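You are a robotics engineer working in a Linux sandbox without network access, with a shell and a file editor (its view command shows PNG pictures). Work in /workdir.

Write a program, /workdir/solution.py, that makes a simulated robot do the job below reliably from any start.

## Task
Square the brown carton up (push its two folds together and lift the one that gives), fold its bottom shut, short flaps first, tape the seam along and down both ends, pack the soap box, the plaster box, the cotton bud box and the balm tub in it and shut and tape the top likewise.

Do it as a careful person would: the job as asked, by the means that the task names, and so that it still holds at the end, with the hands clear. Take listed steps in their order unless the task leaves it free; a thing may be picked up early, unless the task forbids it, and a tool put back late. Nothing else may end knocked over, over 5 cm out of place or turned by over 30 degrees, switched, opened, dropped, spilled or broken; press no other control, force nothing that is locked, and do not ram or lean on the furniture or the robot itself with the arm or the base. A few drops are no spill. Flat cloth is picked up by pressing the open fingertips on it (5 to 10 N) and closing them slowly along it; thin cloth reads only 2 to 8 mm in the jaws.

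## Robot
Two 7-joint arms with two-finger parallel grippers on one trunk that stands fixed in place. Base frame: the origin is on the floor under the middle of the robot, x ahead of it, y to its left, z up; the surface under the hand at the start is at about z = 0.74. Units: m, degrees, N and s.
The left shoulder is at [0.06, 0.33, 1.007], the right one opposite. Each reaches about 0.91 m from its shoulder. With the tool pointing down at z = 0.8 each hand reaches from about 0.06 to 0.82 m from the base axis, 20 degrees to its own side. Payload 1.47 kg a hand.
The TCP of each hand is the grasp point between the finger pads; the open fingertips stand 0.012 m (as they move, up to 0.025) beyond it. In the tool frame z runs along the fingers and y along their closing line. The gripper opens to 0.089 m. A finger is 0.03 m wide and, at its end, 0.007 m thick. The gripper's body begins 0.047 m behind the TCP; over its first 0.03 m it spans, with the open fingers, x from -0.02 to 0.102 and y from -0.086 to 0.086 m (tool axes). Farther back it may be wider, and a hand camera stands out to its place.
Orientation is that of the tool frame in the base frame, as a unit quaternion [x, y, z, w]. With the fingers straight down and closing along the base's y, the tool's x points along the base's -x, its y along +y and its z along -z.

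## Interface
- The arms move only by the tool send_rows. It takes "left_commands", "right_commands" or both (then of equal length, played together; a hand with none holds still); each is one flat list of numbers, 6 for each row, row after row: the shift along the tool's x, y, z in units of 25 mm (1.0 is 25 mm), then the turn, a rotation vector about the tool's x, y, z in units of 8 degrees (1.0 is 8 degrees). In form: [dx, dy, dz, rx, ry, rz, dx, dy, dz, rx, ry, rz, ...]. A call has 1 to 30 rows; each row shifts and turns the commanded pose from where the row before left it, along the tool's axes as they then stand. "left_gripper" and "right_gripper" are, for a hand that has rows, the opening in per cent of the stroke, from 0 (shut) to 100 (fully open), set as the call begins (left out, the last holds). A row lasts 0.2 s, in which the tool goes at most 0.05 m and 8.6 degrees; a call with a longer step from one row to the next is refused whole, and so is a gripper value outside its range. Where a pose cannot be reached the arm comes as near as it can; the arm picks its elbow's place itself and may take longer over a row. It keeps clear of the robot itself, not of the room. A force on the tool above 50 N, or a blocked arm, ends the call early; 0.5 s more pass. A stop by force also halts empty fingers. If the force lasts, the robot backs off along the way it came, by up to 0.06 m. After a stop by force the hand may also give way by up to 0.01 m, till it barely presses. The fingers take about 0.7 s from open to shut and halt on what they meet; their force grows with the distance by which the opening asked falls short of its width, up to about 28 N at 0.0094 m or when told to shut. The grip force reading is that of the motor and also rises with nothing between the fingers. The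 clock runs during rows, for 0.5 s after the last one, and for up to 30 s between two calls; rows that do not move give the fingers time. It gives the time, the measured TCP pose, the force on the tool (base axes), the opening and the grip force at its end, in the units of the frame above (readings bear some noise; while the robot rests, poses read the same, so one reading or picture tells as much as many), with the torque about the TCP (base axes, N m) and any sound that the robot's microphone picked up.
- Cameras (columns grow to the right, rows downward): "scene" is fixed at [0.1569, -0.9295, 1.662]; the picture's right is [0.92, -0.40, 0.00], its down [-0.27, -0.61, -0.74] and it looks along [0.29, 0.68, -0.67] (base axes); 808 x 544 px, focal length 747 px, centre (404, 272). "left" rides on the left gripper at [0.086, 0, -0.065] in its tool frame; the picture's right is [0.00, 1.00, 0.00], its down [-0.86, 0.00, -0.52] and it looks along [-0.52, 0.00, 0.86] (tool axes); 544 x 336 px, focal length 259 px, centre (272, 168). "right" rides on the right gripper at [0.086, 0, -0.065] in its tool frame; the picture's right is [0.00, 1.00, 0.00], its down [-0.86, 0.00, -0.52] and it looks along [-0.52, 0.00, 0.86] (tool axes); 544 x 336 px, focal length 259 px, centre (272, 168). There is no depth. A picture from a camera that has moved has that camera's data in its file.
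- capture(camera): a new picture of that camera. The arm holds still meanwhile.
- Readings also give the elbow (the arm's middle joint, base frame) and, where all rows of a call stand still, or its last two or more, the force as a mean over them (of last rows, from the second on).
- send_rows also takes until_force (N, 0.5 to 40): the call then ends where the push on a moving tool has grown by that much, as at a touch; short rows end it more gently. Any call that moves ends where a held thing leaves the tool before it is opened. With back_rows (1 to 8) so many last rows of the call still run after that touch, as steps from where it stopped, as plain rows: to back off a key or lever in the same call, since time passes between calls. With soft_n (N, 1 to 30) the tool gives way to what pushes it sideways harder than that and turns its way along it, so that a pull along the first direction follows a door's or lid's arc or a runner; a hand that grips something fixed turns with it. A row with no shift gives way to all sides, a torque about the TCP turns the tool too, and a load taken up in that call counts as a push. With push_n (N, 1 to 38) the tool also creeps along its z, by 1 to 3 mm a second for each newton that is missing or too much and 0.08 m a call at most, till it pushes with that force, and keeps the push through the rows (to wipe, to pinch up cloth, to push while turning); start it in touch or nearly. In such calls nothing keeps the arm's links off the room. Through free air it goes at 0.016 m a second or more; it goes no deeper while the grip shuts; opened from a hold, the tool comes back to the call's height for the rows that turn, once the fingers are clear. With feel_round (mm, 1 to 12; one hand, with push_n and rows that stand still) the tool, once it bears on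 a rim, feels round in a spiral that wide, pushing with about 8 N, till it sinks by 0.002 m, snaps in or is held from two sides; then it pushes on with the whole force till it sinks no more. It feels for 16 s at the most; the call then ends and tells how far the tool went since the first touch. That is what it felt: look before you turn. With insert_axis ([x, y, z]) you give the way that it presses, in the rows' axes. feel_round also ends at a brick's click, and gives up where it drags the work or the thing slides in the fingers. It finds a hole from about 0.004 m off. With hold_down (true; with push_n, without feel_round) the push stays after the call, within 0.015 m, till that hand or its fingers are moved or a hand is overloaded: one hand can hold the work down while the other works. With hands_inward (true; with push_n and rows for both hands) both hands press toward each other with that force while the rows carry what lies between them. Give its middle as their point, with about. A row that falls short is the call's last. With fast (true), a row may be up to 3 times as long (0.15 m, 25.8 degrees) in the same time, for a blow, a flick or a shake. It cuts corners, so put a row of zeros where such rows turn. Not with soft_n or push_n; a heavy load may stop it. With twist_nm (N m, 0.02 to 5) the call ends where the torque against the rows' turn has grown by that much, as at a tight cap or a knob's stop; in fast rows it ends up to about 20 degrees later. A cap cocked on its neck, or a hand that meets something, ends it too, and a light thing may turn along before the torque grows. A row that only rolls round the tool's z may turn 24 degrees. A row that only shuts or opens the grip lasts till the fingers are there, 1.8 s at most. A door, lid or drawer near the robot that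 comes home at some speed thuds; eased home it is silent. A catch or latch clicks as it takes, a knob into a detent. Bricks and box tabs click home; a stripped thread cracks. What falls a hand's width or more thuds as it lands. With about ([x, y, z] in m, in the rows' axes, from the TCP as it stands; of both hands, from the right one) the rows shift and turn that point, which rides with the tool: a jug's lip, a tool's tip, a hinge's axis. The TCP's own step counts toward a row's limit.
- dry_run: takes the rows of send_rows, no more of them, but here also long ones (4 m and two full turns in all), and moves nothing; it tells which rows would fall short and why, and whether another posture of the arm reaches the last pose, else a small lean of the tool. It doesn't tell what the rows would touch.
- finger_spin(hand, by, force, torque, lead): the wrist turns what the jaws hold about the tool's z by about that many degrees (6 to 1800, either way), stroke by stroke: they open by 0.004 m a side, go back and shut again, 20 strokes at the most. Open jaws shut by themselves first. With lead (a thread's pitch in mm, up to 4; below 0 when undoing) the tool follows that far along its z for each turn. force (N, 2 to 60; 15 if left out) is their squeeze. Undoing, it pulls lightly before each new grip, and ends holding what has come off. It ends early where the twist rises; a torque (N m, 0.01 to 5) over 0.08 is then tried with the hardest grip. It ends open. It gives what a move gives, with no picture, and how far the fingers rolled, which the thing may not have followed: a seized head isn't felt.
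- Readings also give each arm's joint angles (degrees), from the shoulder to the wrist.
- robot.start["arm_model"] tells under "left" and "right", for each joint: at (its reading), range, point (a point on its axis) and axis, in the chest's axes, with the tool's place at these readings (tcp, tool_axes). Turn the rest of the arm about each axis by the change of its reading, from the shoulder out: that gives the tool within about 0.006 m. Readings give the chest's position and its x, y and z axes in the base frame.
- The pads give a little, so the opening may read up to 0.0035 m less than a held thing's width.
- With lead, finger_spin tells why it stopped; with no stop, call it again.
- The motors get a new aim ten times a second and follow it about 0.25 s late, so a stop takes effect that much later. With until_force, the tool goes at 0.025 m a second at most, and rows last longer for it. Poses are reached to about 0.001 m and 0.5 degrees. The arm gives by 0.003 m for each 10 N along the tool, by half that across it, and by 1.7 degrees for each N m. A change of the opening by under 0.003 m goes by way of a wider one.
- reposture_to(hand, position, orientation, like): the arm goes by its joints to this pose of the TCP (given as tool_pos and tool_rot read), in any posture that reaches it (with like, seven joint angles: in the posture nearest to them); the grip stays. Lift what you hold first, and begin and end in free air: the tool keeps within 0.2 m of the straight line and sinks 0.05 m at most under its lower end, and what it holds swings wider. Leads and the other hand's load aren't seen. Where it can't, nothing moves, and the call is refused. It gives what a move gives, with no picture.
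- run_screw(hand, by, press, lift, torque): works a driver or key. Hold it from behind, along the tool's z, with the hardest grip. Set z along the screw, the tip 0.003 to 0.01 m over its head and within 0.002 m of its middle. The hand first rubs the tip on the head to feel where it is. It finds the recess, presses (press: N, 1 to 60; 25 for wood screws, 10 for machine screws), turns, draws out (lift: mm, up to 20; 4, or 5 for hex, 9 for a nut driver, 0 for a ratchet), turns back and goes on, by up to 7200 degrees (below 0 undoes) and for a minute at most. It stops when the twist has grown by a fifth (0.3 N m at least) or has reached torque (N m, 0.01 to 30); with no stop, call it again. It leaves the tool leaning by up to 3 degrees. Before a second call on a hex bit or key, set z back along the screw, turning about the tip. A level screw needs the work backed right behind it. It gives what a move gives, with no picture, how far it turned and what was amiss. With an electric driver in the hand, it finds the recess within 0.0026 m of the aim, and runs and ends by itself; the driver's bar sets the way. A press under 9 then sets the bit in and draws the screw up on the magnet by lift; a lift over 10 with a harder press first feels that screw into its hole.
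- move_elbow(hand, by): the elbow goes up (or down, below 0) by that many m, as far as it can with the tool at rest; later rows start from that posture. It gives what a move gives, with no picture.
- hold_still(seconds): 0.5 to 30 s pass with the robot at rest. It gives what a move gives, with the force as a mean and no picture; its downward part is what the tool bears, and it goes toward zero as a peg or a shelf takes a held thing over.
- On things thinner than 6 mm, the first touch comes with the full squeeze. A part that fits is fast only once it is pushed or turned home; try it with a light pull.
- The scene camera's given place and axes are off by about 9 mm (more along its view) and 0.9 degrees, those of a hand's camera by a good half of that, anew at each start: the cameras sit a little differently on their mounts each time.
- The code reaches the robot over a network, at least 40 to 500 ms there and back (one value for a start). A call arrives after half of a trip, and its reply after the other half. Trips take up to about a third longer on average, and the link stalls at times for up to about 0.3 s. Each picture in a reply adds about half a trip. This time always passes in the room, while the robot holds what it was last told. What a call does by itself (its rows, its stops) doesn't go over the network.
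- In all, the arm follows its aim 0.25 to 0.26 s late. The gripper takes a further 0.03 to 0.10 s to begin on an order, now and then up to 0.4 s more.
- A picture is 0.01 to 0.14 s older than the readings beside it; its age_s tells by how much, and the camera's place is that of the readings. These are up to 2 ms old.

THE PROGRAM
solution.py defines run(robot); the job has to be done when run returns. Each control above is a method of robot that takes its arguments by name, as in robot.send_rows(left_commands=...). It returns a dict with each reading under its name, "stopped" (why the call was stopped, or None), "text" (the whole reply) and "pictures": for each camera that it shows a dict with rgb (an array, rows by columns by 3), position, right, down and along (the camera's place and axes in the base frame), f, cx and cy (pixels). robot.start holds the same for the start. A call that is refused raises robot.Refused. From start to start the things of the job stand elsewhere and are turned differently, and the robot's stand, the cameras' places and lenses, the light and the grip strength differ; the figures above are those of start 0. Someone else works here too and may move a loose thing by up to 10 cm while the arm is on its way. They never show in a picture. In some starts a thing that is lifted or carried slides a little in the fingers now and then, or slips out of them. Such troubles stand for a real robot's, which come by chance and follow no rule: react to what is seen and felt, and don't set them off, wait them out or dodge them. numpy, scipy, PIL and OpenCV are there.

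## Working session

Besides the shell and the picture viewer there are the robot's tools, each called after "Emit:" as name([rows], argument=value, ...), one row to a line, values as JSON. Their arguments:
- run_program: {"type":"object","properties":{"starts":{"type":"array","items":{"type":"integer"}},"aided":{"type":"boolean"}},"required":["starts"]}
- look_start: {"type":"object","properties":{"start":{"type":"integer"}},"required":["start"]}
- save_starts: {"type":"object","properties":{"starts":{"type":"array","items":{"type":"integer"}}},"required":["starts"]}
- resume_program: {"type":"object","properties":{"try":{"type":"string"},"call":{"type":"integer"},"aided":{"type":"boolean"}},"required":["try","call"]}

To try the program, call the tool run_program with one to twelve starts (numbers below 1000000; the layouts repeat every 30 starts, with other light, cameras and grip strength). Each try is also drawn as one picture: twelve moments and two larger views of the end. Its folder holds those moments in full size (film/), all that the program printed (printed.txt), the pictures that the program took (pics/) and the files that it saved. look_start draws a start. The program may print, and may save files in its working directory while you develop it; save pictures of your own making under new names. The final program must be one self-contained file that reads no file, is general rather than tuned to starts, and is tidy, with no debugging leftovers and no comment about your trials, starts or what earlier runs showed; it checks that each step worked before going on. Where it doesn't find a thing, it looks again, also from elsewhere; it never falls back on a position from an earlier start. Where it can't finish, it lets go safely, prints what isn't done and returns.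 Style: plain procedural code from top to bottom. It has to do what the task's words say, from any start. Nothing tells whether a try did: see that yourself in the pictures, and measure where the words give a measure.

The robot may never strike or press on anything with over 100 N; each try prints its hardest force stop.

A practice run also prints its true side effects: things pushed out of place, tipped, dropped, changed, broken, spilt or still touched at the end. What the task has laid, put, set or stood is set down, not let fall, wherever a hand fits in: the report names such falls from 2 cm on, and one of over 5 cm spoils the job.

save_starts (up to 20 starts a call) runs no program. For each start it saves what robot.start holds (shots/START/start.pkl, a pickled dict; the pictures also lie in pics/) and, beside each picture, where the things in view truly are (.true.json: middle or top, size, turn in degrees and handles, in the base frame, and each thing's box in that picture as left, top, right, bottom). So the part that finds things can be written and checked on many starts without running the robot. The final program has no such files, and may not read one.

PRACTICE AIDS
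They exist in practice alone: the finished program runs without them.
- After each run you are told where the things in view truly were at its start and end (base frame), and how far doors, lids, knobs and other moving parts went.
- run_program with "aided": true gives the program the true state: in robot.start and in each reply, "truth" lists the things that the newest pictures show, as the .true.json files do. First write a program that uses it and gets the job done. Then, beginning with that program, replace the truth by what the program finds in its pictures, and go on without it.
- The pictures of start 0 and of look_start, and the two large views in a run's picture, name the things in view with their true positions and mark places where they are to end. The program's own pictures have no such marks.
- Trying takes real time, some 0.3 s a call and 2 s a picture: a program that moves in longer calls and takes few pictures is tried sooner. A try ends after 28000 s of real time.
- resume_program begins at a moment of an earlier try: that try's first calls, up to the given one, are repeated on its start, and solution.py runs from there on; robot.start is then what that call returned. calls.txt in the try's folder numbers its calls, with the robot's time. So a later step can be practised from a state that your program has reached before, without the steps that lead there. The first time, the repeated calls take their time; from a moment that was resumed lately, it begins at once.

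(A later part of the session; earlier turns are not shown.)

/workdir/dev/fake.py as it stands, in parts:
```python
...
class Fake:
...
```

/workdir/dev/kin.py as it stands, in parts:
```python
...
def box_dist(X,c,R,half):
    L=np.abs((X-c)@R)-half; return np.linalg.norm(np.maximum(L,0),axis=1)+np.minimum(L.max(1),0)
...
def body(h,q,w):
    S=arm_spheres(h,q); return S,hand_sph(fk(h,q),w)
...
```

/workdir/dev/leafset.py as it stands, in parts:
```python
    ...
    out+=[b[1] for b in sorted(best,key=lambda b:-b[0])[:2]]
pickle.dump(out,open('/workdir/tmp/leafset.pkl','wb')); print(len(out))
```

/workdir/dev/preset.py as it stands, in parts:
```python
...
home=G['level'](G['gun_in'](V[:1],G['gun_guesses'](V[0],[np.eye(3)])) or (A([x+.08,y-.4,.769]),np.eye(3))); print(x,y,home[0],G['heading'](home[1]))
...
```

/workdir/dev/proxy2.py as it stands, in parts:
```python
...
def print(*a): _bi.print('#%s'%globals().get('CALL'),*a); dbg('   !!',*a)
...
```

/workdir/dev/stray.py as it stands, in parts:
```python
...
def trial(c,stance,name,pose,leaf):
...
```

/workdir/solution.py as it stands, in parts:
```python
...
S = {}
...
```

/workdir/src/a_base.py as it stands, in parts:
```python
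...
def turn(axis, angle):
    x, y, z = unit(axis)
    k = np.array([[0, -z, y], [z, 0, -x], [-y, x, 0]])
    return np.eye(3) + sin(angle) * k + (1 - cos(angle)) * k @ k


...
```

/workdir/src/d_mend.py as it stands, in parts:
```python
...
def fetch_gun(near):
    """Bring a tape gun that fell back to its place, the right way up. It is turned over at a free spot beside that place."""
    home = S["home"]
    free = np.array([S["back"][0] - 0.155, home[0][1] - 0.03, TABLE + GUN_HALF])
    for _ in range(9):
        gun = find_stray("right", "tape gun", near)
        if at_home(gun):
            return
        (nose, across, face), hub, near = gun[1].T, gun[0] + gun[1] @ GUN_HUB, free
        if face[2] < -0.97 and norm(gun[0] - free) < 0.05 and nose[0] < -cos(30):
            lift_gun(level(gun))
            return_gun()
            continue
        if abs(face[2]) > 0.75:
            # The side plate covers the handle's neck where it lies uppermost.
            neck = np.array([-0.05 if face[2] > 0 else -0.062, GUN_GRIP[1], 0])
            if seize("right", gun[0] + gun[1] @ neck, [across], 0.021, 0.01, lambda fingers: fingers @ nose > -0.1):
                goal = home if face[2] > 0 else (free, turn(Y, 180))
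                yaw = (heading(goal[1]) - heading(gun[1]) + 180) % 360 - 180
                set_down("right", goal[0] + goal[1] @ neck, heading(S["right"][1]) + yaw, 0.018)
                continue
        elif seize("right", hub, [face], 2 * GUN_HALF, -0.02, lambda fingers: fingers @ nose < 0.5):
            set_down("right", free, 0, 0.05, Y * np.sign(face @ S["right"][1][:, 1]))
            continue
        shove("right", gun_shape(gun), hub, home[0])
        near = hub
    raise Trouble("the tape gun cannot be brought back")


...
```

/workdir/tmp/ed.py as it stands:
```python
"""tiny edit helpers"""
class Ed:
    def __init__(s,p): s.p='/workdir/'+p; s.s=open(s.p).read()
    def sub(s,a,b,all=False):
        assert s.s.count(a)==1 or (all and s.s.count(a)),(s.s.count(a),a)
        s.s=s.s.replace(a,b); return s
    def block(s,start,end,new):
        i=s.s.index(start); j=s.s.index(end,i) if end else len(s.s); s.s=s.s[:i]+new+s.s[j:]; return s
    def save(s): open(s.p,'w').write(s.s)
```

```bash
cd /workdir && cat > tmp/t211.py <<'E'
import sys; sys.argv=['x','none','1','0']
exec(open('/workdir/dev/stray.py').read())
args[0]='211'
oc=Fake.check
def check(s,hands):
    oc(s,hands)
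    for h in hands:
        Sp,H=K.body(h,s.q[h],s.w[h]); c,R,e=s.obs['carton']
        for nm,B in (('arm',Sp),('hand',H)):
            d=K.box_dist(B[:,:3],c,R,e)-B[:,3]
            if d.min()<.0: print([f.name for f in traceback.extract_stack() if f.filename=='c'][1:],nm,d.argmin(),len(B),np.round(B[d.argmin()],3),round(d.min(),3),np.round(s.cmd[h][0],3),np.round(s.cmd[h][1][:,2],2))
Fake.check=check
print(trial((.371,-.055),'bottom up','tape gun',([.609-.405,-.3+.135,.767],turn(Z,-85)@turn(X,180)),(.27,-.065,5)))
print(trial((.421,.045),'bottom up','tape gun',([.15,-.36,.785],turn(Z,-11)@turn(Y,-7)@turn(X,90)),(.27,-.065,5)))
print(trial((.471,.045),'bottom up','tape gun',([.23,-.04,.789],turn(Z,91)@turn(Y,-22)@turn(X,-90)),(.27,-.065,5)))
print(trial((.521,-.055),'upright','tape gun',([.14,.16,.769],turn(Z,2)),(.27,-.065,5)))
E
python tmp/t211.py | cut -c1-200; cat src/c_steps.py src/d_mend.py | sed -n '871p;882p;888p'
```

```text
['find_stray'] hand 0 20 [ 0.472 -0.081  0.968  0.006] -0.001 [ 0.462 -0.033  0.976] [ 0.  0. -1.]
['find_stray'] hand 0 20 [ 0.472 -0.081  0.968  0.006] -0.001 [ 0.462 -0.033  0.976] [ 0.  0. -1.]
('seize', 'fetch_gun:871 bo:rcarton=0')
['find_stray'] hand 0 20 [ 0.472 -0.081  0.968  0.006] -0.001 [ 0.462 -0.033  0.976] [ 0.  0. -1.]
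['find_stray'] hand 0 20 [ 0.472 -0.081  0.968  0.006] -0.001 [ 0.462 -0.033  0.976] [ 0.  0. -1.]
['set_down'] arm 27 30 [ 0.451 -0.235  0.967  0.043] -0.03 [ 0.451 -0.379  0.808] [ 0.   -0.67 -0.74]
['set_down'] arm 27 30 [ 0.451 -0.235  0.967  0.043] -0.03 [ 0.451 -0.379  0.808] [ 0.   -0.67 -0.74]
['set_down'] arm 27 30 [ 0.451 -0.235  0.967  0.043] -0.03 [ 0.451 -0.379  0.808] [ 0.   -0.67 -0.74]
['set_down'] arm 27 30 [ 0.451 -0.235  0.967  0.043] -0.03 [ 0.451 -0.379  0.808] [ 0.   -0.67 -0.74]
['set_down'] arm 27 30 [ 0.451 -0.222  0.982  0.043] -0.024 [ 0.451 -0.365  0.823] [ 0.   -0.67 -0.74]
['set_down'] hand 16 20 [ 0.451 -0.265  0.934  0.043] -0.001 [ 0.451 -0.365  0.823] [ 0.   -0.67 -0.74]
['set_down'] arm 28 30 [ 0.451 -0.23   0.973  0.042] -0.03 [ 0.451 -0.352  0.838] [ 0.   -0.67 -0.74]
['set_down'] hand 16 20 [ 0.451 -0.252  0.949  0.043] -0.014 [ 0.451 -0.352  0.838] [ 0.   -0.67 -0.74]
['set_down'] arm 29 30 [ 0.451 -0.238  0.964  0.04 ] -0.025 [ 0.451 -0.339  0.853] [ 0.   -0.67 -0.74]
['set_down'] hand 16 20 [ 0.451 -0.238  0.964  0.043] -0.028 [ 0.451 -0.339  0.853] [ 0.   -0.67 -0.74]
['set_down'] arm 29 30 [ 0.451 -0.225  0.979  0.04 ] -0.024 [ 0.451 -0.325  0.868] [ 0.   -0.67 -0.74]
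['set_down'] hand 16 20 [ 0.451 -0.225  0.979  0.043] -0.027 [ 0.451 -0.325  0.868] [ 0.   -0.67 -0.74]
['set_down'] hand 7 20 [ 0.451 -0.239  0.986  0.033] -0.006 [ 0.451 -0.325  0.923] [ 0.   -0.67 -0.74]
('seize', 'fetch_gun:871 bo:rcarton=0 fetch_gun:888 bo:rcarton=-30')
['find_stray'] hand 0 20 [ 0.472 -0.081  0.968  0.006] -0.001 [ 0.462 -0.033  0.976] [ 0.  0. -1.]
['find_stray'] hand 0 20 [ 0.472 -0.081  0.968  0.006] -0.001 [ 0.462 -0.033  0.976] [ 0.  0. -1.]
['set_down'] arm 27 30 [ 0.501 -0.235  0.967  0.043] -0.021 [ 0.501 -0.379  0.808] [ 0.   -0.67 -0.74]
['set_down'] arm 27 30 [ 0.501 -0.235  0.967  0.043] -0.021 [ 0.501 -0.379  0.808] [ 0.   -0.67 -0.74]
['set_down'] arm 27 30 [ 0.501 -0.235  0.967  0.043] -0.021 [ 0.501 -0.379  0.808] [ 0.   -0.67 -0.74]
['set_down'] arm 27 30 [ 0.501 -0.235  0.967  0.043] -0.021 [ 0.501 -0.379  0.808] [ 0.   -0.67 -0.74]
['set_down'] arm 27 30 [ 0.501 -0.222  0.982  0.043] -0.017 [ 0.501 -0.365  0.823] [ 0.   -0.67 -0.74]
['set_down'] arm 28 30 [ 0.501 -0.23   0.973  0.042] -0.02 [ 0.501 -0.352  0.838] [ 0.   -0.67 -0.74]
['set_down'] hand 16 20 [ 0.501 -0.252  0.949  0.043] -0.009 [ 0.501 -0.352  0.838] [ 0.   -0.67 -0.74]
['set_down'] arm 29 30 [ 0.501 -0.238  0.964  0.04 ] -0.016 [ 0.501 -0.339  0.853] [ 0.   -0.67 -0.74]
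['set_down'] hand 16 20 [ 0.501 -0.238  0.964  0.043] -0.019 [ 0.501 -0.339  0.853] [ 0.   -0.67 -0.74]
['set_down'] arm 29 30 [ 0.501 -0.225  0.979  0.04 ] -0.016 [ 0.501 -0.325  0.868] [ 0.   -0.67 -0.74]
['set_down'] hand 16 20 [ 0.501 -0.225  0.979  0.043] -0.019 [ 0.501 -0.325  0.868] [ 0.   -0.67 -0.74]
['set_down'] hand 7 20 [ 0.501 -0.239  0.986  0.033] -0.0 [ 0.501 -0.325  0.923] [ 0.   -0.67 -0.74]
('seize', 'fetch_gun:871 bo:rcarton=0 fetch_gun:888 bo:rcarton=-21')
['seize', 'reach_in'] hand 14 20 [0.525 0.049 0.89  0.026] -0.001 [0.524 0.065 0.817] [ 0.01 -0.17 -0.98]
['seize', 'reach_in'] hand 14 20 [0.525 0.043 0.857 0.026] -0.006 [0.525 0.059 0.784] [ 0.01 -0.17 -0.98]
['seize'] hand 14 20 [0.525 0.043 0.857 0.026] -0.006 [0.525 0.059 0.784] [ 0.01 -0.17 -0.98]
['seize'] hand 14 20 [0.525 0.043 0.857 0.026] -0.006 [0.525 0.059 0.784] [ 0.01 -0.17 -0.98]
['seize', 'draw_out'] hand 14 20 [0.525 0.046 0.873 0.026] -0.004 [0.524 0.062 0.799] [ 0.01 -0.17 -0.98]
['seize', 'draw_out'] hand 14 20 [0.525 0.049 0.888 0.026] -0.002 [0.524 0.064 0.814] [ 0.01 -0.17 -0.98]
('seize', 'fetch_gun:882 up:rcarton=-5')
        gun = find_stray("right", "tape gun", near)
            if seize("right", gun[0] + gun[1] @ neck, [across], 0.021, 0.01, lambda fingers: fingers @ nose > -0.1):
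            set_down("right", free, 0, 0.05, Y * np.sign(face @ S["right"][1][:, 1]))
```

```bash
cd /workdir && python - <<'E'
import sys; sys.path.insert(0,'/workdir/tmp')
from ed import Ed
Ed('src/d_mend.py').sub('''S["back"][0] - 0.155, home[0][1] - 0.03,''','''S["back"][0] - 0.155, min(home[0][1] - 0.03, S["box"]["mid"][1] - 0.34),''').save()
E
python tmp/t211.py | grep "^('" ; python dev/preset.py 072_start211 'preset("bottom up", 90., "tape gun", 4, 5); S["rolled"] = True' && python -m py_compile solution.py
```

```text
('seize', 'fetch_gun:871 bo:rcarton=0')
('seize', 'fetch_gun:871 bo:rcarton=0')
('seize', 'fetch_gun:871 bo:rcarton=0')
('seize', 'fetch_gun:882 up:rcarton=-5')
0.3710443435038733 -0.05627965959544044 [ 0.51018718 -0.45907671  0.769     ] -13.081981712382339
```

Emit:
resume_program(try="072_start211", call=183, aided=true)

```text
start 211: the program ran to its end; ended at 765 s after 154 calls; force stops 0; side effects: none; picture: runs/075_start211/film.png
truly, at the start (base frame, m): brown carton middle [0.371, -0.055, 0.742], turned -90.0 degrees; soap box middle [0.554, 0.271, 0.761], turned 85.0 degrees; brown carton inside top [0.326, -0.055, 0.818], turned -90.0 degrees; plaster box middle [0.563, 0.361, 0.759], turned 85.0 degrees; cotton bud box middle [0.433, 0.283, 0.763], turned 85.0 degrees; balm tub middle [0.441, 0.373, 0.762], turned 85.0 degrees; brown carton left top flap middle [0.456, -0.02, 0.748], turned to 0.0 degrees (shut 90.0, open 0.0); brown carton front top flap middle [0.46, -0.055, 0.742], turned to 0.0 degrees (shut 90.0, open 0.0); goods board middle [0.497, 0.322, 0.744], turned 85.0 degrees; brown carton left wall middle [0.371, -0.02, 0.748], turned to 2.0 degrees (shut 90.0, open 0.0);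 brown carton back top flap middle [0.46, -0.205, 0.751], turned to 0.0 degrees (shut 90.0, open 0.0); brown carton back wall middle [0.371, -0.205, 0.751], turned to 178.0 degrees (shut 90.0, open 0.0); leaflet middle [0.705, -0.127, 0.873], turned -95.0 degrees; brown carton left bottom flap middle [0.286, -0.02, 0.748], turned to 0.0 degrees (shut 90.0, open 0.0); brown carton front bottom flap middle [0.282, -0.055, 0.742], turned to 0.0 degrees (shut 90.0, open 0.0); brown carton back bottom flap middle [0.282, -0.205, 0.751], turned to 0.0 degrees (shut 90.0, open 0.0)
truly, at the end (base frame, m): brown carton middle [0.327, -0.124, 0.866], turned -93.0 degrees; brown carton inside top [0.403, -0.128, 0.911], turned -93.0 degrees; cotton bud box middle [0.433, 0.283, 0.763], turned 85.0 degrees; balm tub middle [0.441, 0.373, 0.762], turned 85.0 degrees; brown carton left wall middle [0.409, -0.019, 0.866], turned to 87.5 degrees (shut 90.0, open 0.0); brown carton right wall middle [0.398, -0.243, 0.866], turned to 87.5 degrees (shut 90.0, open 0.0); brown carton left bottom flap middle [0.405, -0.057, 0.913], turned to 90.0 degrees (shut 90.0, open 0.0); brown carton right bottom flap middle [0.401, -0.205, 0.913], turned to 90.0 degrees (shut 90.0, open 0.0); brown carton left top flap middle [0.409, -0.019, 0.782], turned to 0.0 degrees (shut 90.0, open 0.0); brown carton right top flap middle [0.398, -0.243, 0.782], turned to -0.0 degrees (shut 90.0, open 0.0); brown carton front bottom flap middle [0.365, -0.126, 0.917], turned to 90.3 degrees (shut 90.0, open 0.0); brown carton back bottom flap middle [0.442, -0.136, 0.917], turned to 90.3 degrees (shut 90.0, open 0.0); brown carton back wall middle [0.48, -0.138, 0.866], turned to 92.5 degrees (shut 90.0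, open 0.0); red tape gun middle [0.507, -0.458, 0.769], turned -13.0 degrees; brown carton front top flap middle [0.327, -0.124, 0.778], turned to 0.4 degrees (shut 90.0, open 0.0); goods board middle [0.497, 0.322, 0.744], turned 85.0 degrees
truly, parts that move: brown carton left top flap turns from 90 (shut) to 0 (open) degrees: 0 at the start, 0 to 0 on the way, 0 at the end; brown carton front top flap turns from 90 (shut) to 0 (open) degrees: 0 at the start, 0 to 0.4 on the way, 0.4 at the end; brown carton left wall turns from 90 (shut) to 0 (open) degrees: 2 at the start, 2 to 87.5 on the way, 87.5 at the end; brown carton back top flap turns from 90 (shut) to 0 (open) degrees: 0 at the start, 0 to 1.4 on the way, 1 at the end; brown carton back wall turns from 90 (shut) to 0 (open) degrees: 178 at the start, 92.5 to 178 on the way, 92.5 at the end; brown carton left bottom flap turns from 90 (shut) to 0 (open) degrees: 0 at the start, 0 to 90 on the way, 90 at the end; brown carton front bottom flap turns from 90 (shut) to 0 (open) degrees: 0 at the start, 0 to 90.3 on the way, 90.3 at the end; brown carton back bottom flap turns from 90 (shut) to 0 (open) degrees: 0 at the start, 0 to 90.3 on the way, 90.3 at the end
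#None Trouble: preset
#90 Trouble: a thing slipped out of the right hand
calls 154
```

```bash
cd /workdir && ls && cat dev/final.sh && wc -l src/*.py && ls runs | tail -15
```

```text
__pycache__
dev
old
pics
runs
shots
solution.py
src
start0
tmp
#!/bin/bash
cd /workdir
cat src/a_base.py src/b_see.py src/c_steps.py src/d_mend.py | grep -v "S\['q'\]" | python -c "
import sys,re
s=sys.stdin.read()
s=re.sub(r'\n+(# -{20,})',r'\n\n\n\1',s)
open('solution.py','w').write(s.rstrip()+'\n')"
python -m py_compile solution.py
python - <<'P'
import ast,re
s=open('/workdir/solution.py').read(); t=ast.parse(s)
names=[n.name for n in t.body if isinstance(n,(ast.FunctionDef,ast.ClassDef))]+[x.id for n in t.body if isinstance(n,ast.Assign) for a in n.targets for x in ast.walk(a) if isinstance(x,ast.Name)]+[a.asname or a.name for n in t.body if isinstance(n,(ast.Import,ast.ImportFrom)) for a in n.names]
print('unused:',[n for n in names if len(re.findall(r'\b'+n+r'\b',s))<2])
for f in t.body:
    if isinstance(f,ast.FunctionDef):
        st={x.id for x in ast.walk(f) if isinstance(x,ast.Name) and isinstance(x.ctx,ast.Store)}|{a.arg for g in ast.walk(f) if isinstance(g,(ast.FunctionDef,ast.Lambda)) for a in g.args.args}; ld={x.id for x in ast.walk(f) if isinstance(x,ast.Name) and isinstance(x.ctx,ast.Load)}
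        if st-ld-{'_'}: print(f.name,st-ld-{'_'})
L=s.split('\n'); print(len(L),'lines, longest',max(map(len,L)),'over 140:',sum(len(l)>140 for l in L))
P
  323 src/a_base.py
  364 src/b_see.py
   42 src/b_truth.py
  638 src/c_steps.py
  330 src/d_mend.py
 1697 total
072_start210
072_start211
072_start212
072_start213
072_start214
072_start215
072_start216
073_start1
073_start10
073_start17
073_start20
073_start29
073_start4
074_start211
075_start211
```

```bash
cd /workdir && bash dev/final.sh && cp solution.py old/final_076.py && mkdir -p old/src_076 && cp src/*.py old/src_076/ && diff <(cat old/final_072.py) solution.py | head -330
```

```text
unused: []
reach_in {'fingers'}
1652 lines, longest 156 over 140: 12
287,290c287,291
< def off_shelf(pose):
<     """A pose drawn back till the wrist can rise past the edge of the shelf."""
<     ahead, aside, _ = pose[0] - WRIST * pose[1][:, 2] - S["shelf"]
<     return shifted(pose, -X * (ahead + 0.07)) if ahead > -0.07 and aside < 0.07 else pose
---
> def off_shelf(pose, beside=0.13):
>     """A pose drawn back till the wrist can rise past the edge of the shelf, unless it is this far beside it, and the hand is clear of it."""
>     wrist, *others = (pose[0] + pose[1] @ at - S["shelf"] for at in (-WRIST * Z, -0.105 * Z, CAMERA_AT))
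>     back = max([(wrist[0] + 0.07) * (wrist[1] < beside)] + [x + 0.05 for x, y, z in others if y < beside and z > -0.04])
>     return shifted(pose, -X * back) if back > 0 else pose
375a377,393
> def leaning(foot, yaw):
>     """The pose of the leaflet that stands behind the carton: in the middle of its foot, with x up its face."""
>     return foot, turn(Z, yaw) @ turn(Y, -54)
> 
> 
> def drawings(leaflet):
>     """The two rows of brown drawings on the leaflet."""
>     hexagon = np.column_stack([cos(np.arange(0, 360, 60)), sin(np.arange(0, 360, 60)), np.zeros(6)])
>     return [leaflet[0] + ([up, aside, 0] + hexagon * [half, 0.052, 0]) @ leaflet[1].T
>             for (up, half), aside in product(((0.069, 0.036), (0.2, 0.055)), (-0.153, -0.051, 0.051, 0.153))]
> 
> 
> def board(leaflet, half):
>     """The room that the leaflet takes up, to half a width on each side."""
>     return leaflet[0] + slab(-half * Y, 0.33 * X, 2 * half * Y, -0.15 * Z) @ leaflet[1].T
> 
> 
581a600,608
> def leaflet_in(view):
>     """The leaflet, told by its drawings: patches that are darker than what is around them, and broader than print."""
>     shade, carton = np.float32(view["shade"]), silhouette(view, carton_shape(S["box"]))
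>     dark = cv2.morphologyEx(shade, cv2.MORPH_TOPHAT, np.ones((1, 131))) > 0.25
>     dark = cv2.morphologyEx(np.uint8(dark), cv2.MORPH_OPEN, np.ones((7, 7))) > 0
>     guesses = [leaning(S["back"] + [x, y, 0], yaw) for x, y, yaw in product(np.arange(0, 0.14, 0.02), (0, -0.04, -0.08, 0.04), range(-24, 25, 8))]
>     return locate([(view, evidence(dark & ~carton, carton), drawings)], nudge_pose, guesses, [0.02, 0.02, 0.001, 0.1, 0.1, 6], 15)
> 
> 
693c720,721
<             S.update(leaflet=np.array([x + 0.185, y - 0.05, TABLE]), shelf=np.array([x + 0.19, y - 0.235, 1.245]))
---
>             S.update(back=np.array([x + 0.185, y - 0.05, TABLE]), shelf=np.array([x + 0.19, y - 0.235, 1.245]))
>             S["leaflet"] = board(leaning(S["back"], 0), 0.27)
1054c1082
<     aside, low = min(0.16, S["leaflet"][0] - 0.045 - box["mid"][0]), TABLE + 0.05 - box["mid"][2] - HALF_H
---
>     aside, low = min(0.16, S["back"][0] - 0.045 - box["mid"][0]), TABLE + 0.05 - box["mid"][2] - HALF_H
1173c1201,1202
<     return flat and good[0][1] > S["box"]["mid"][1] + HALF_L and room([over_good(name, good, 0)["left"]], GOODS[name][0] + 0.022) > 0.004
---
>     spare = room([over_good(name, good, lift)["left"] for lift in (0, 0.03, 0.06)], GOODS[name][0] + 0.022)
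>     return flat and good[0][1] > S["box"]["mid"][1] + HALF_L and spare > 0.004
1333a1363,1369
> def find_leaflet(hand):
>     """Narrow the room that is kept free for the leaflet down to where it is seen to stand."""
>     leaflet = leaflet_in(look_down(hand, S["back"][0] + 0.09, S["back"][1], lean=-15))
>     if leaflet:
>         S["leaflet"] = board(leaflet, 0.215)
> 
> 
1372a1409,1410
>             if spot[0] > S["back"][0] - 0.12:
>                 find_leaflet(hand)
1381,1383c1419,1420
<     leaflet = points - S["leaflet"]
<     gaps = [np.maximum(leaflet @ [-cos(36), 0, sin(36)], np.abs(leaflet[:, 1]) - 0.27)]
<     for part in carton_shape(S["box"]):
---
>     gaps = []
>     for part in carton_shape(S["box"]) + [S["leaflet"]]:
1393c1430,1431
<     balls = np.vstack([half, np.array(half) * [1, -1, 1, 1], [(0, 0, -0.15, 0.043), (-0.042, 0, -0.106, 0.022), (0.095, 0, -0.086, 0.025)]])
---
>     middle = [(0, 0, -0.15, 0.043), (-0.042, 0, -0.106, 0.022), (0.055, 0, -0.115, 0.015), (0.095, 0, -0.086, 0.025)]
>     balls = np.vstack([half, np.array(half) * [1, -1, 1, 1], middle])
1397a1436,1439
> def route(poses):
>     return [pose for a, b in zip(poses, poses[1:]) for pose in between(a, b, 4)]
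> 
> 
1402,1404c1444,1445
<         for a, b in zip(poses, poses[1:]):
<             for pose in between(a, b, 3):
<                 joints = solve(hand, pose, joints)
---
>         for pose in route(poses):
>             joints = solve(hand, pose, joints)
1409a1451,1460
> def way_up(pose, opening):
>     """Poses from one at the table up into the open. They go aside where the carton keeps the hand from drawing back from under the shelf."""
>     ways = []
>     for aside in (0, -0.08, 0.08, -0.16, 0.16, -0.24):
>         ready = shifted(pose, -0.1 * pose[1][:, 2])
>         gate = shifted(ready, aside * Y)
>         ways.append([ready, gate, off_shelf(gate), shifted(off_shelf(gate), Z * max(0, 1.02 - ready[0][2]))])
>     return max(ways, key=lambda way: min(room(route(way), opening), 0.01) - 0.02 * norm(way[1][0] - way[0][0]))
> 
> 
1413c1464
<     The hand is as upright as there is room for at all the points. Returns whether there was room."""
---
>     The hand is as upright as there is room for at all the points, but not as it was in a try before. Returns whether there was room."""
1420a1472
>             tries = sum(norm(position - poses[0][0]) < 0.02 and norm(tried - axes) < 0.3 for position, tried in S["reached"])
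1422c1474
<                 options.append((2 * abs(roll) + abs(pitch) + 50 * axes[2, 2] - 8000 * min(spare, 0.008), poses))
---
>                 options.append((2 * abs(roll) + abs(pitch) + 50 * axes[2, 2] - 8000 * min(spare, 0.008) + 30 * tries, poses))
1424,1427c1476,1479
<         ready = shifted(poses[0], -0.1 * poses[0][1][:, 2])
<         high = shifted(off_shelf(ready), Z * max(0, 1.02 - ready[0][2]))
<         if reachable(hand, [high, ready] + poses):
<             swing(hand, high, CAMERA_FAR)
---
>         down, up = way_up(poses[0], opening)[::-1], way_up(poses[-1], opening)
>         if room(route(down) + route(up), opening) > -0.003 and reachable(hand, down + poses + up):
>             S["reached"].append(poses[0])
>             swing(hand, off_shelf(down[0], beside=0.5), CAMERA_FAR)
1429,1430c1481,1482
<             advance(hand, off_shelf(ready), touch)
<             advance(hand, ready, touch)
---
>             for pose in down:
>                 advance(hand, pose, touch)
1435a1488,1494
> def draw_out(hand, step):
>     """Draw a hand up from the table, to where nothing is above it."""
>     S["way out"][hand] = []
>     for pose in way_up(S[hand], reading(hand, "width"))[:3]:
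>         go({hand: pose}, step=step)
> 
> 
1444,1445c1503,1504
<     S["holding"][hand], S["way out"][hand] = (width - 0.012, S[hand]), []
<     shift(hand, -0.1 * S[hand][1][:, 2], step=0.008)
---
>     S["holding"][hand] = (width - 0.012, S[hand])
>     draw_out(hand, 0.008)
1461d1519
<                 S["way out"][hand] = []
1463c1521
<                 shift(hand, -0.1 * S[hand][1][:, 2], step=0.015)
---
>                 draw_out(hand, 0.015)
1479,1480c1537
<     go({hand: off_shelf(S[hand])}, step=0.02)
<     for k in (0, 0.5, 1):
---
>     for k, beside in ((0, 0.13), (0, 0.5), (0.5, 0.5), (1, 0.5)):
1483c1540
<         go({hand: off_shelf((point, outward))}, step=0.02, spin=5)
---
>         go({hand: off_shelf((point, outward), beside)}, step=0.02, spin=5)
1495c1552
<     free = np.array([S["leaflet"][0] - 0.155, home[0][1] - 0.03, TABLE + GUN_HALF])
---
>     free = np.array([S["back"][0] - 0.155, min(home[0][1] - 0.03, S["box"]["mid"][1] - 0.34), TABLE + GUN_HALF])
1581c1638
<               "shelf": np.array([2.0, 0, 0]), "astray": None, "stance": "lying", "rolled": False, "strips": [], "packed": {}})
---
>               "shelf": np.array([2.0, 0, 0]), "astray": None, "stance": "lying", "rolled": False, "strips": [], "packed": {}, "reached": []})
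```

Emit:
run_program(starts=[217,218,219,220,221,222,223,224,225,226,227,228], aided=false)

```text
start 217: the program ran to its end; ended at 1146 s after 505 calls; force stops 0; side effects: none; picture: runs/076_start217/film.png
truly, at the start (base frame, m): brown carton middle [0.521, -0.055, 0.742], turned -90.0 degrees; soap box middle [0.474, 0.255, 0.761], turned -90.0 degrees; brown carton inside top [0.476, -0.055, 0.818], turned -90.0 degrees; plaster box middle [0.474, 0.165, 0.759], turned -90.0 degrees; cotton bud box middle [0.596, 0.255, 0.763], turned -90.0 degrees; balm tub middle [0.596, 0.165, 0.762], turned -90.0 degrees; brown carton back bottom flap middle [0.432, -0.205, 0.751], turned to 0.0 degrees (shut 90.0, open 0.0); brown carton back wall middle [0.521, -0.205, 0.751], turned to 178.0 degrees (shut 90.0, open 0.0); brown carton right bottom flap middle [0.436, -0.24, 0.744], turned to -0.0 degrees (shut 90.0, open 0.0); brown carton front bottom flap middle [0.432, -0.055, 0.742], turned to 0.0 degrees (shut 90.0, open 0.0); brown carton right wall middle [0.521, -0.24, 0.744], turned to 2.0 degrees (shut 90.0, open 0.0); brown carton left bottom flap middle [0.436, -0.02, 0.748], turned to 0.0 degrees (shut 90.0, open 0.0); brown carton left wall middle [0.521, -0.02, 0.748], turned to 2.0 degrees (shut 90.0, open 0.0); goods board middle [0.536, 0.21, 0.744], turned -90.0 degrees; brown carton back top flap middle [0.61, -0.205, 0.751], turned to 0.0 degrees (shut 90.0, open 0.0); brown carton right top flap middle [0.606, -0.24, 0.744], turned to -0.0 degrees (shut 90.0, open 0.0)
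truly, at the end (base frame, m): brown carton middle [0.518, -0.091, 0.792], turned -91.0 degrees; brown carton right top flap middle [0.44, -0.164, 0.839], turned to 90.0 degrees (shut 90.0, open 0.0); brown carton left top flap middle [0.442, -0.016, 0.839], turned to 90.0 degrees (shut 90.0, open 0.0); brown carton right wall middle [0.439, -0.202, 0.792], turned to 89.8 degrees (shut 90.0, open 0.0); brown carton left wall middle [0.443, 0.022, 0.792], turned to 89.8 degrees (shut 90.0, open 0.0); goods board middle [0.536, 0.21, 0.744], turned -90.0 degrees; brown carton back top flap middle [0.402, -0.09, 0.843], turned to 90.3 degrees (shut 90.0, open 0.0); brown carton front top flap middle [0.48, -0.091, 0.843], turned to 90.3 degrees (shut 90.0, open 0.0); brown carton back wall middle [0.364, -0.089, 0.792], turned to 90.2 degrees (shut 90.0, open 0.0); red tape gun middle [0.647, -0.441, 0.769], turned -5.0 degrees
truly, parts that move: brown carton back bottom flap turns from 90 (shut) to 0 (open) degrees: 0 at the start, -1.4 to 90.3 on the way, 90 at the end; brown carton back wall turns from 90 (shut) to 0 (open) degrees: 178 at the start, 45 to 178 on the way, 90.2 at the end; brown carton right bottom flap turns from 90 (shut) to 0 (open) degrees: -0 at the start, -0 to 141.7 on the way, 89.7 at the end; brown carton front bottom flap turns from 90 (shut) to 0 (open) degrees: 0 at the start, -1.5 to 90.3 on the way, 90 at the end; brown carton right wall turns from 90 (shut) to 0 (open) degrees: 2 at the start, 2 to 135 on the way, 89.8 at the end; brown carton left bottom flap turns from 90 (shut) to 0 (open) degrees: 0 at the start, 0 to 142.8 on the way, 89.7 at the end; brown carton left wall turns from 90 (shut) to 0 (open) degrees: 2 at the start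, 2 to 135 on the way, 89.8 at the end; brown carton back top flap turns from 90 (shut) to 0 (open) degrees: 0 at the start, -3.5 to 90.3 on the way, 90.3 at the end

start 218: the program ran to its end; ended at 1098 s after 509 calls; force stops 0; side effects: none; picture: runs/076_start218/film.png
truly, at the start (base frame, m): brown carton middle [0.421, -0.055, 0.742], turned -90.0 degrees; soap box middle [0.374, 0.255, 0.761], turned -90.0 degrees; brown carton inside top [0.376, -0.055, 0.818], turned -90.0 degrees; plaster box middle [0.374, 0.165, 0.759], turned -90.0 degrees; cotton bud box middle [0.496, 0.255, 0.763], turned -90.0 degrees; balm tub middle [0.496, 0.165, 0.762], turned -90.0 degrees; brown carton back wall middle [0.421, -0.205, 0.751], turned to 178.0 degrees (shut 90.0, open 0.0); brown carton back top flap middle [0.51, -0.205, 0.751], turned to 0.0 degrees (shut 90.0, open 0.0); brown carton right wall middle [0.421, -0.24, 0.744], turned to 2.0 degrees (shut 90.0, open 0.0); brown carton left wall middle [0.421, -0.02, 0.748], turned to 2.0 degrees (shut 90.0, open 0.0); brown carton front top flap middle [0.51, -0.055, 0.742], turned to 0.0 degrees (shut 90.0, open 0.0); brown carton back bottom flap middle [0.332, -0.205, 0.751], turned to 0.0 degrees (shut 90.0, open 0.0); brown carton right top flap middle [0.506, -0.24, 0.744], turned to -0.0 degrees (shut 90.0, open 0.0); brown carton left top flap middle [0.506, -0.02, 0.748], turned to 0.0 degrees (shut 90.0, open 0.0); goods board middle [0.436, 0.21, 0.744], turned -90.0 degrees; brown carton front bottom flap middle [0.332, -0.055, 0.742], turned to 0.0 degrees (shut 90.0, open 0.0)
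truly, at the end (base frame, m): brown carton middle [0.501, -0.081, 0.792], turned -91.0 degrees; brown carton right top flap middle [0.424, -0.155, 0.839], turned to 90.0 degrees (shut 90.0, open 0.0); brown carton left top flap middle [0.425, -0.007, 0.839], turned to 90.0 degrees (shut 90.0, open 0.0); brown carton right wall middle [0.423, -0.193, 0.792], turned to 89.8 degrees (shut 90.0, open 0.0); brown carton left wall middle [0.425, 0.031, 0.792], turned to 89.8 degrees (shut 90.0, open 0.0); goods board middle [0.436, 0.21, 0.744], turned -90.0 degrees; red tape gun middle [0.437, -0.449, 0.769], turned -4.0 degrees; brown carton back top flap middle [0.386, -0.081, 0.843], turned to 90.3 degrees (shut 90.0, open 0.0); brown carton front top flap middle [0.463, -0.081, 0.843], turned to 90.3 degrees (shut 90.0, open 0.0); brown carton back wall middle [0.347, -0.08, 0.792], turned to 90.2 degrees (shut 90.0, open 0.0); leaflet middle [0.713, -0.127, 0.873], turned -87.0 degrees
truly, parts that move: brown carton back wall turns from 90 (shut) to 0 (open) degrees: 178 at the start, 45 to 178 on the way, 90.2 at the end; brown carton back top flap turns from 90 (shut) to 0 (open) degrees: 0 at the start, -3.9 to 90.3 on the way, 90.3 at the end; brown carton right wall turns from 90 (shut) to 0 (open) degrees: 2 at the start, 2 to 135 on the way, 89.8 at the end; brown carton left wall turns from 90 (shut) to 0 (open) degrees: 2 at the start, 2 to 135 on the way, 89.8 at the end; brown carton front top flap turns from 90 (shut) to 0 (open) degrees: 0 at the start, -2.8 to 90.3 on the way, 90.3 at the end; brown carton back bottom flap turns from 90 (shut) to 0 (open) degrees: 0 at the start, 0 to 90.3 on the way, 90 at the end; brown carton right top flap turns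 from 90 (shut) to 0 (open) degrees: -0 at the start, -0 to 136.8 on the way, 90 at the end; brown carton left top flap turns from 90 (shut) to 0 (open) degrees: 0 at the start, 0 to 137.8 on the way, 90 at the end

start 219: the program ran to its end; ended at 997 s after 503 calls; force stops 0; side effects: none; picture: runs/076_start219/film.png
truly, at the start (base frame, m): brown carton middle [0.521, -0.055, 0.742], turned -90.0 degrees; soap box middle [0.576, 0.418, 0.761], turned -125.0 degrees; brown carton inside top [0.476, -0.055, 0.818], turned -90.0 degrees; plaster box middle [0.524, 0.345, 0.759], turned -125.0 degrees; cotton bud box middle [0.675, 0.347, 0.763], turned -125.0 degrees; balm tub middle [0.623, 0.274, 0.762], turned -125.0 degrees; brown carton front bottom flap middle [0.432, -0.055, 0.742], turned to 0.0 degrees (shut 90.0, open 0.0); brown carton left bottom flap middle [0.436, -0.02, 0.748], turned to 0.0 degrees (shut 90.0, open 0.0); brown carton back bottom flap middle [0.432, -0.205, 0.751], turned to 0.0 degrees (shut 90.0, open 0.0); brown carton left wall middle [0.521, -0.02, 0.748], turned to 2.0 degrees (shut 90.0, open 0.0); brown carton back wall middle [0.521, -0.205, 0.751], turned to 178.0 degrees (shut 90.0, open 0.0); brown carton right bottom flap middle [0.436, -0.24, 0.744], turned to -0.0 degrees (shut 90.0, open 0.0); brown carton right wall middle [0.521, -0.24, 0.744], turned to 2.0 degrees (shut 90.0, open 0.0); brown carton left top flap middle [0.606, -0.02, 0.748], turned to 0.0 degrees (shut 90.0, open 0.0); brown carton front top flap middle [0.61, -0.055, 0.742], turned to 0.0 degrees (shut 90.0, open 0.0); brown carton back top flap middle [0.61, -0.205, 0.751], turned to 0.0 degrees (shut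 90.0, open 0.0)
truly, at the end (base frame, m): brown carton middle [0.52, -0.091, 0.792], turned -94.0 degrees; brown carton right top flap middle [0.439, -0.16, 0.839], turned to 90.0 degrees (shut 90.0, open 0.0); brown carton left top flap middle [0.448, -0.013, 0.839], turned to 90.0 degrees (shut 90.0, open 0.0); brown carton right wall middle [0.436, -0.198, 0.792], turned to 89.5 degrees (shut 90.0, open 0.0); brown carton left wall middle [0.451, 0.025, 0.792], turned to 89.5 degrees (shut 90.0, open 0.0); brown carton back top flap middle [0.405, -0.084, 0.843], turned to 90.3 degrees (shut 90.0, open 0.0); brown carton front top flap middle [0.482, -0.088, 0.843], turned to 90.3 degrees (shut 90.0, open 0.0); brown carton back wall middle [0.367, -0.082, 0.792], turned to 90.5 degrees (shut 90.0, open 0.0); red tape gun middle [0.59, -0.477, 0.769], turned 13.0 degrees; goods board middle [0.601, 0.345, 0.744], turned -125.0 degrees
truly, parts that move: brown carton front bottom flap turns from 90 (shut) to 0 (open) degrees: 0 at the start, 0 to 90.3 on the way, 90 at the end; brown carton left bottom flap turns from 90 (shut) to 0 (open) degrees: 0 at the start, 0 to 141.7 on the way, 89.7 at the end; brown carton back bottom flap turns from 90 (shut) to 0 (open) degrees: 0 at the start, 0 to 90.3 on the way, 90 at the end; brown carton left wall turns from 90 (shut) to 0 (open) degrees: 2 at the start, 2 to 135 on the way, 89.5 at the end; brown carton back wall turns from 90 (shut) to 0 (open) degrees: 178 at the start, 45 to 178 on the way, 90.5 at the end; brown carton right bottom flap turns from 90 (shut) to 0 (open) degrees: -0 at the start, -0 to 142.4 on the way, 89.7 at the end; brown carton right wall turns from 90 (shut) to 0 (open) degrees: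 2 at the start, 2 to 135 on the way, 89.5 at the end; brown carton left top flap turns from 90 (shut) to 0 (open) degrees: 0 at the start, 0 to 137.6 on the way, 90 at the end

start 220: the program ran to its end; ended at 1420 s after 699 calls; force stops 0; side effects: none; picture: runs/076_start220/film.png
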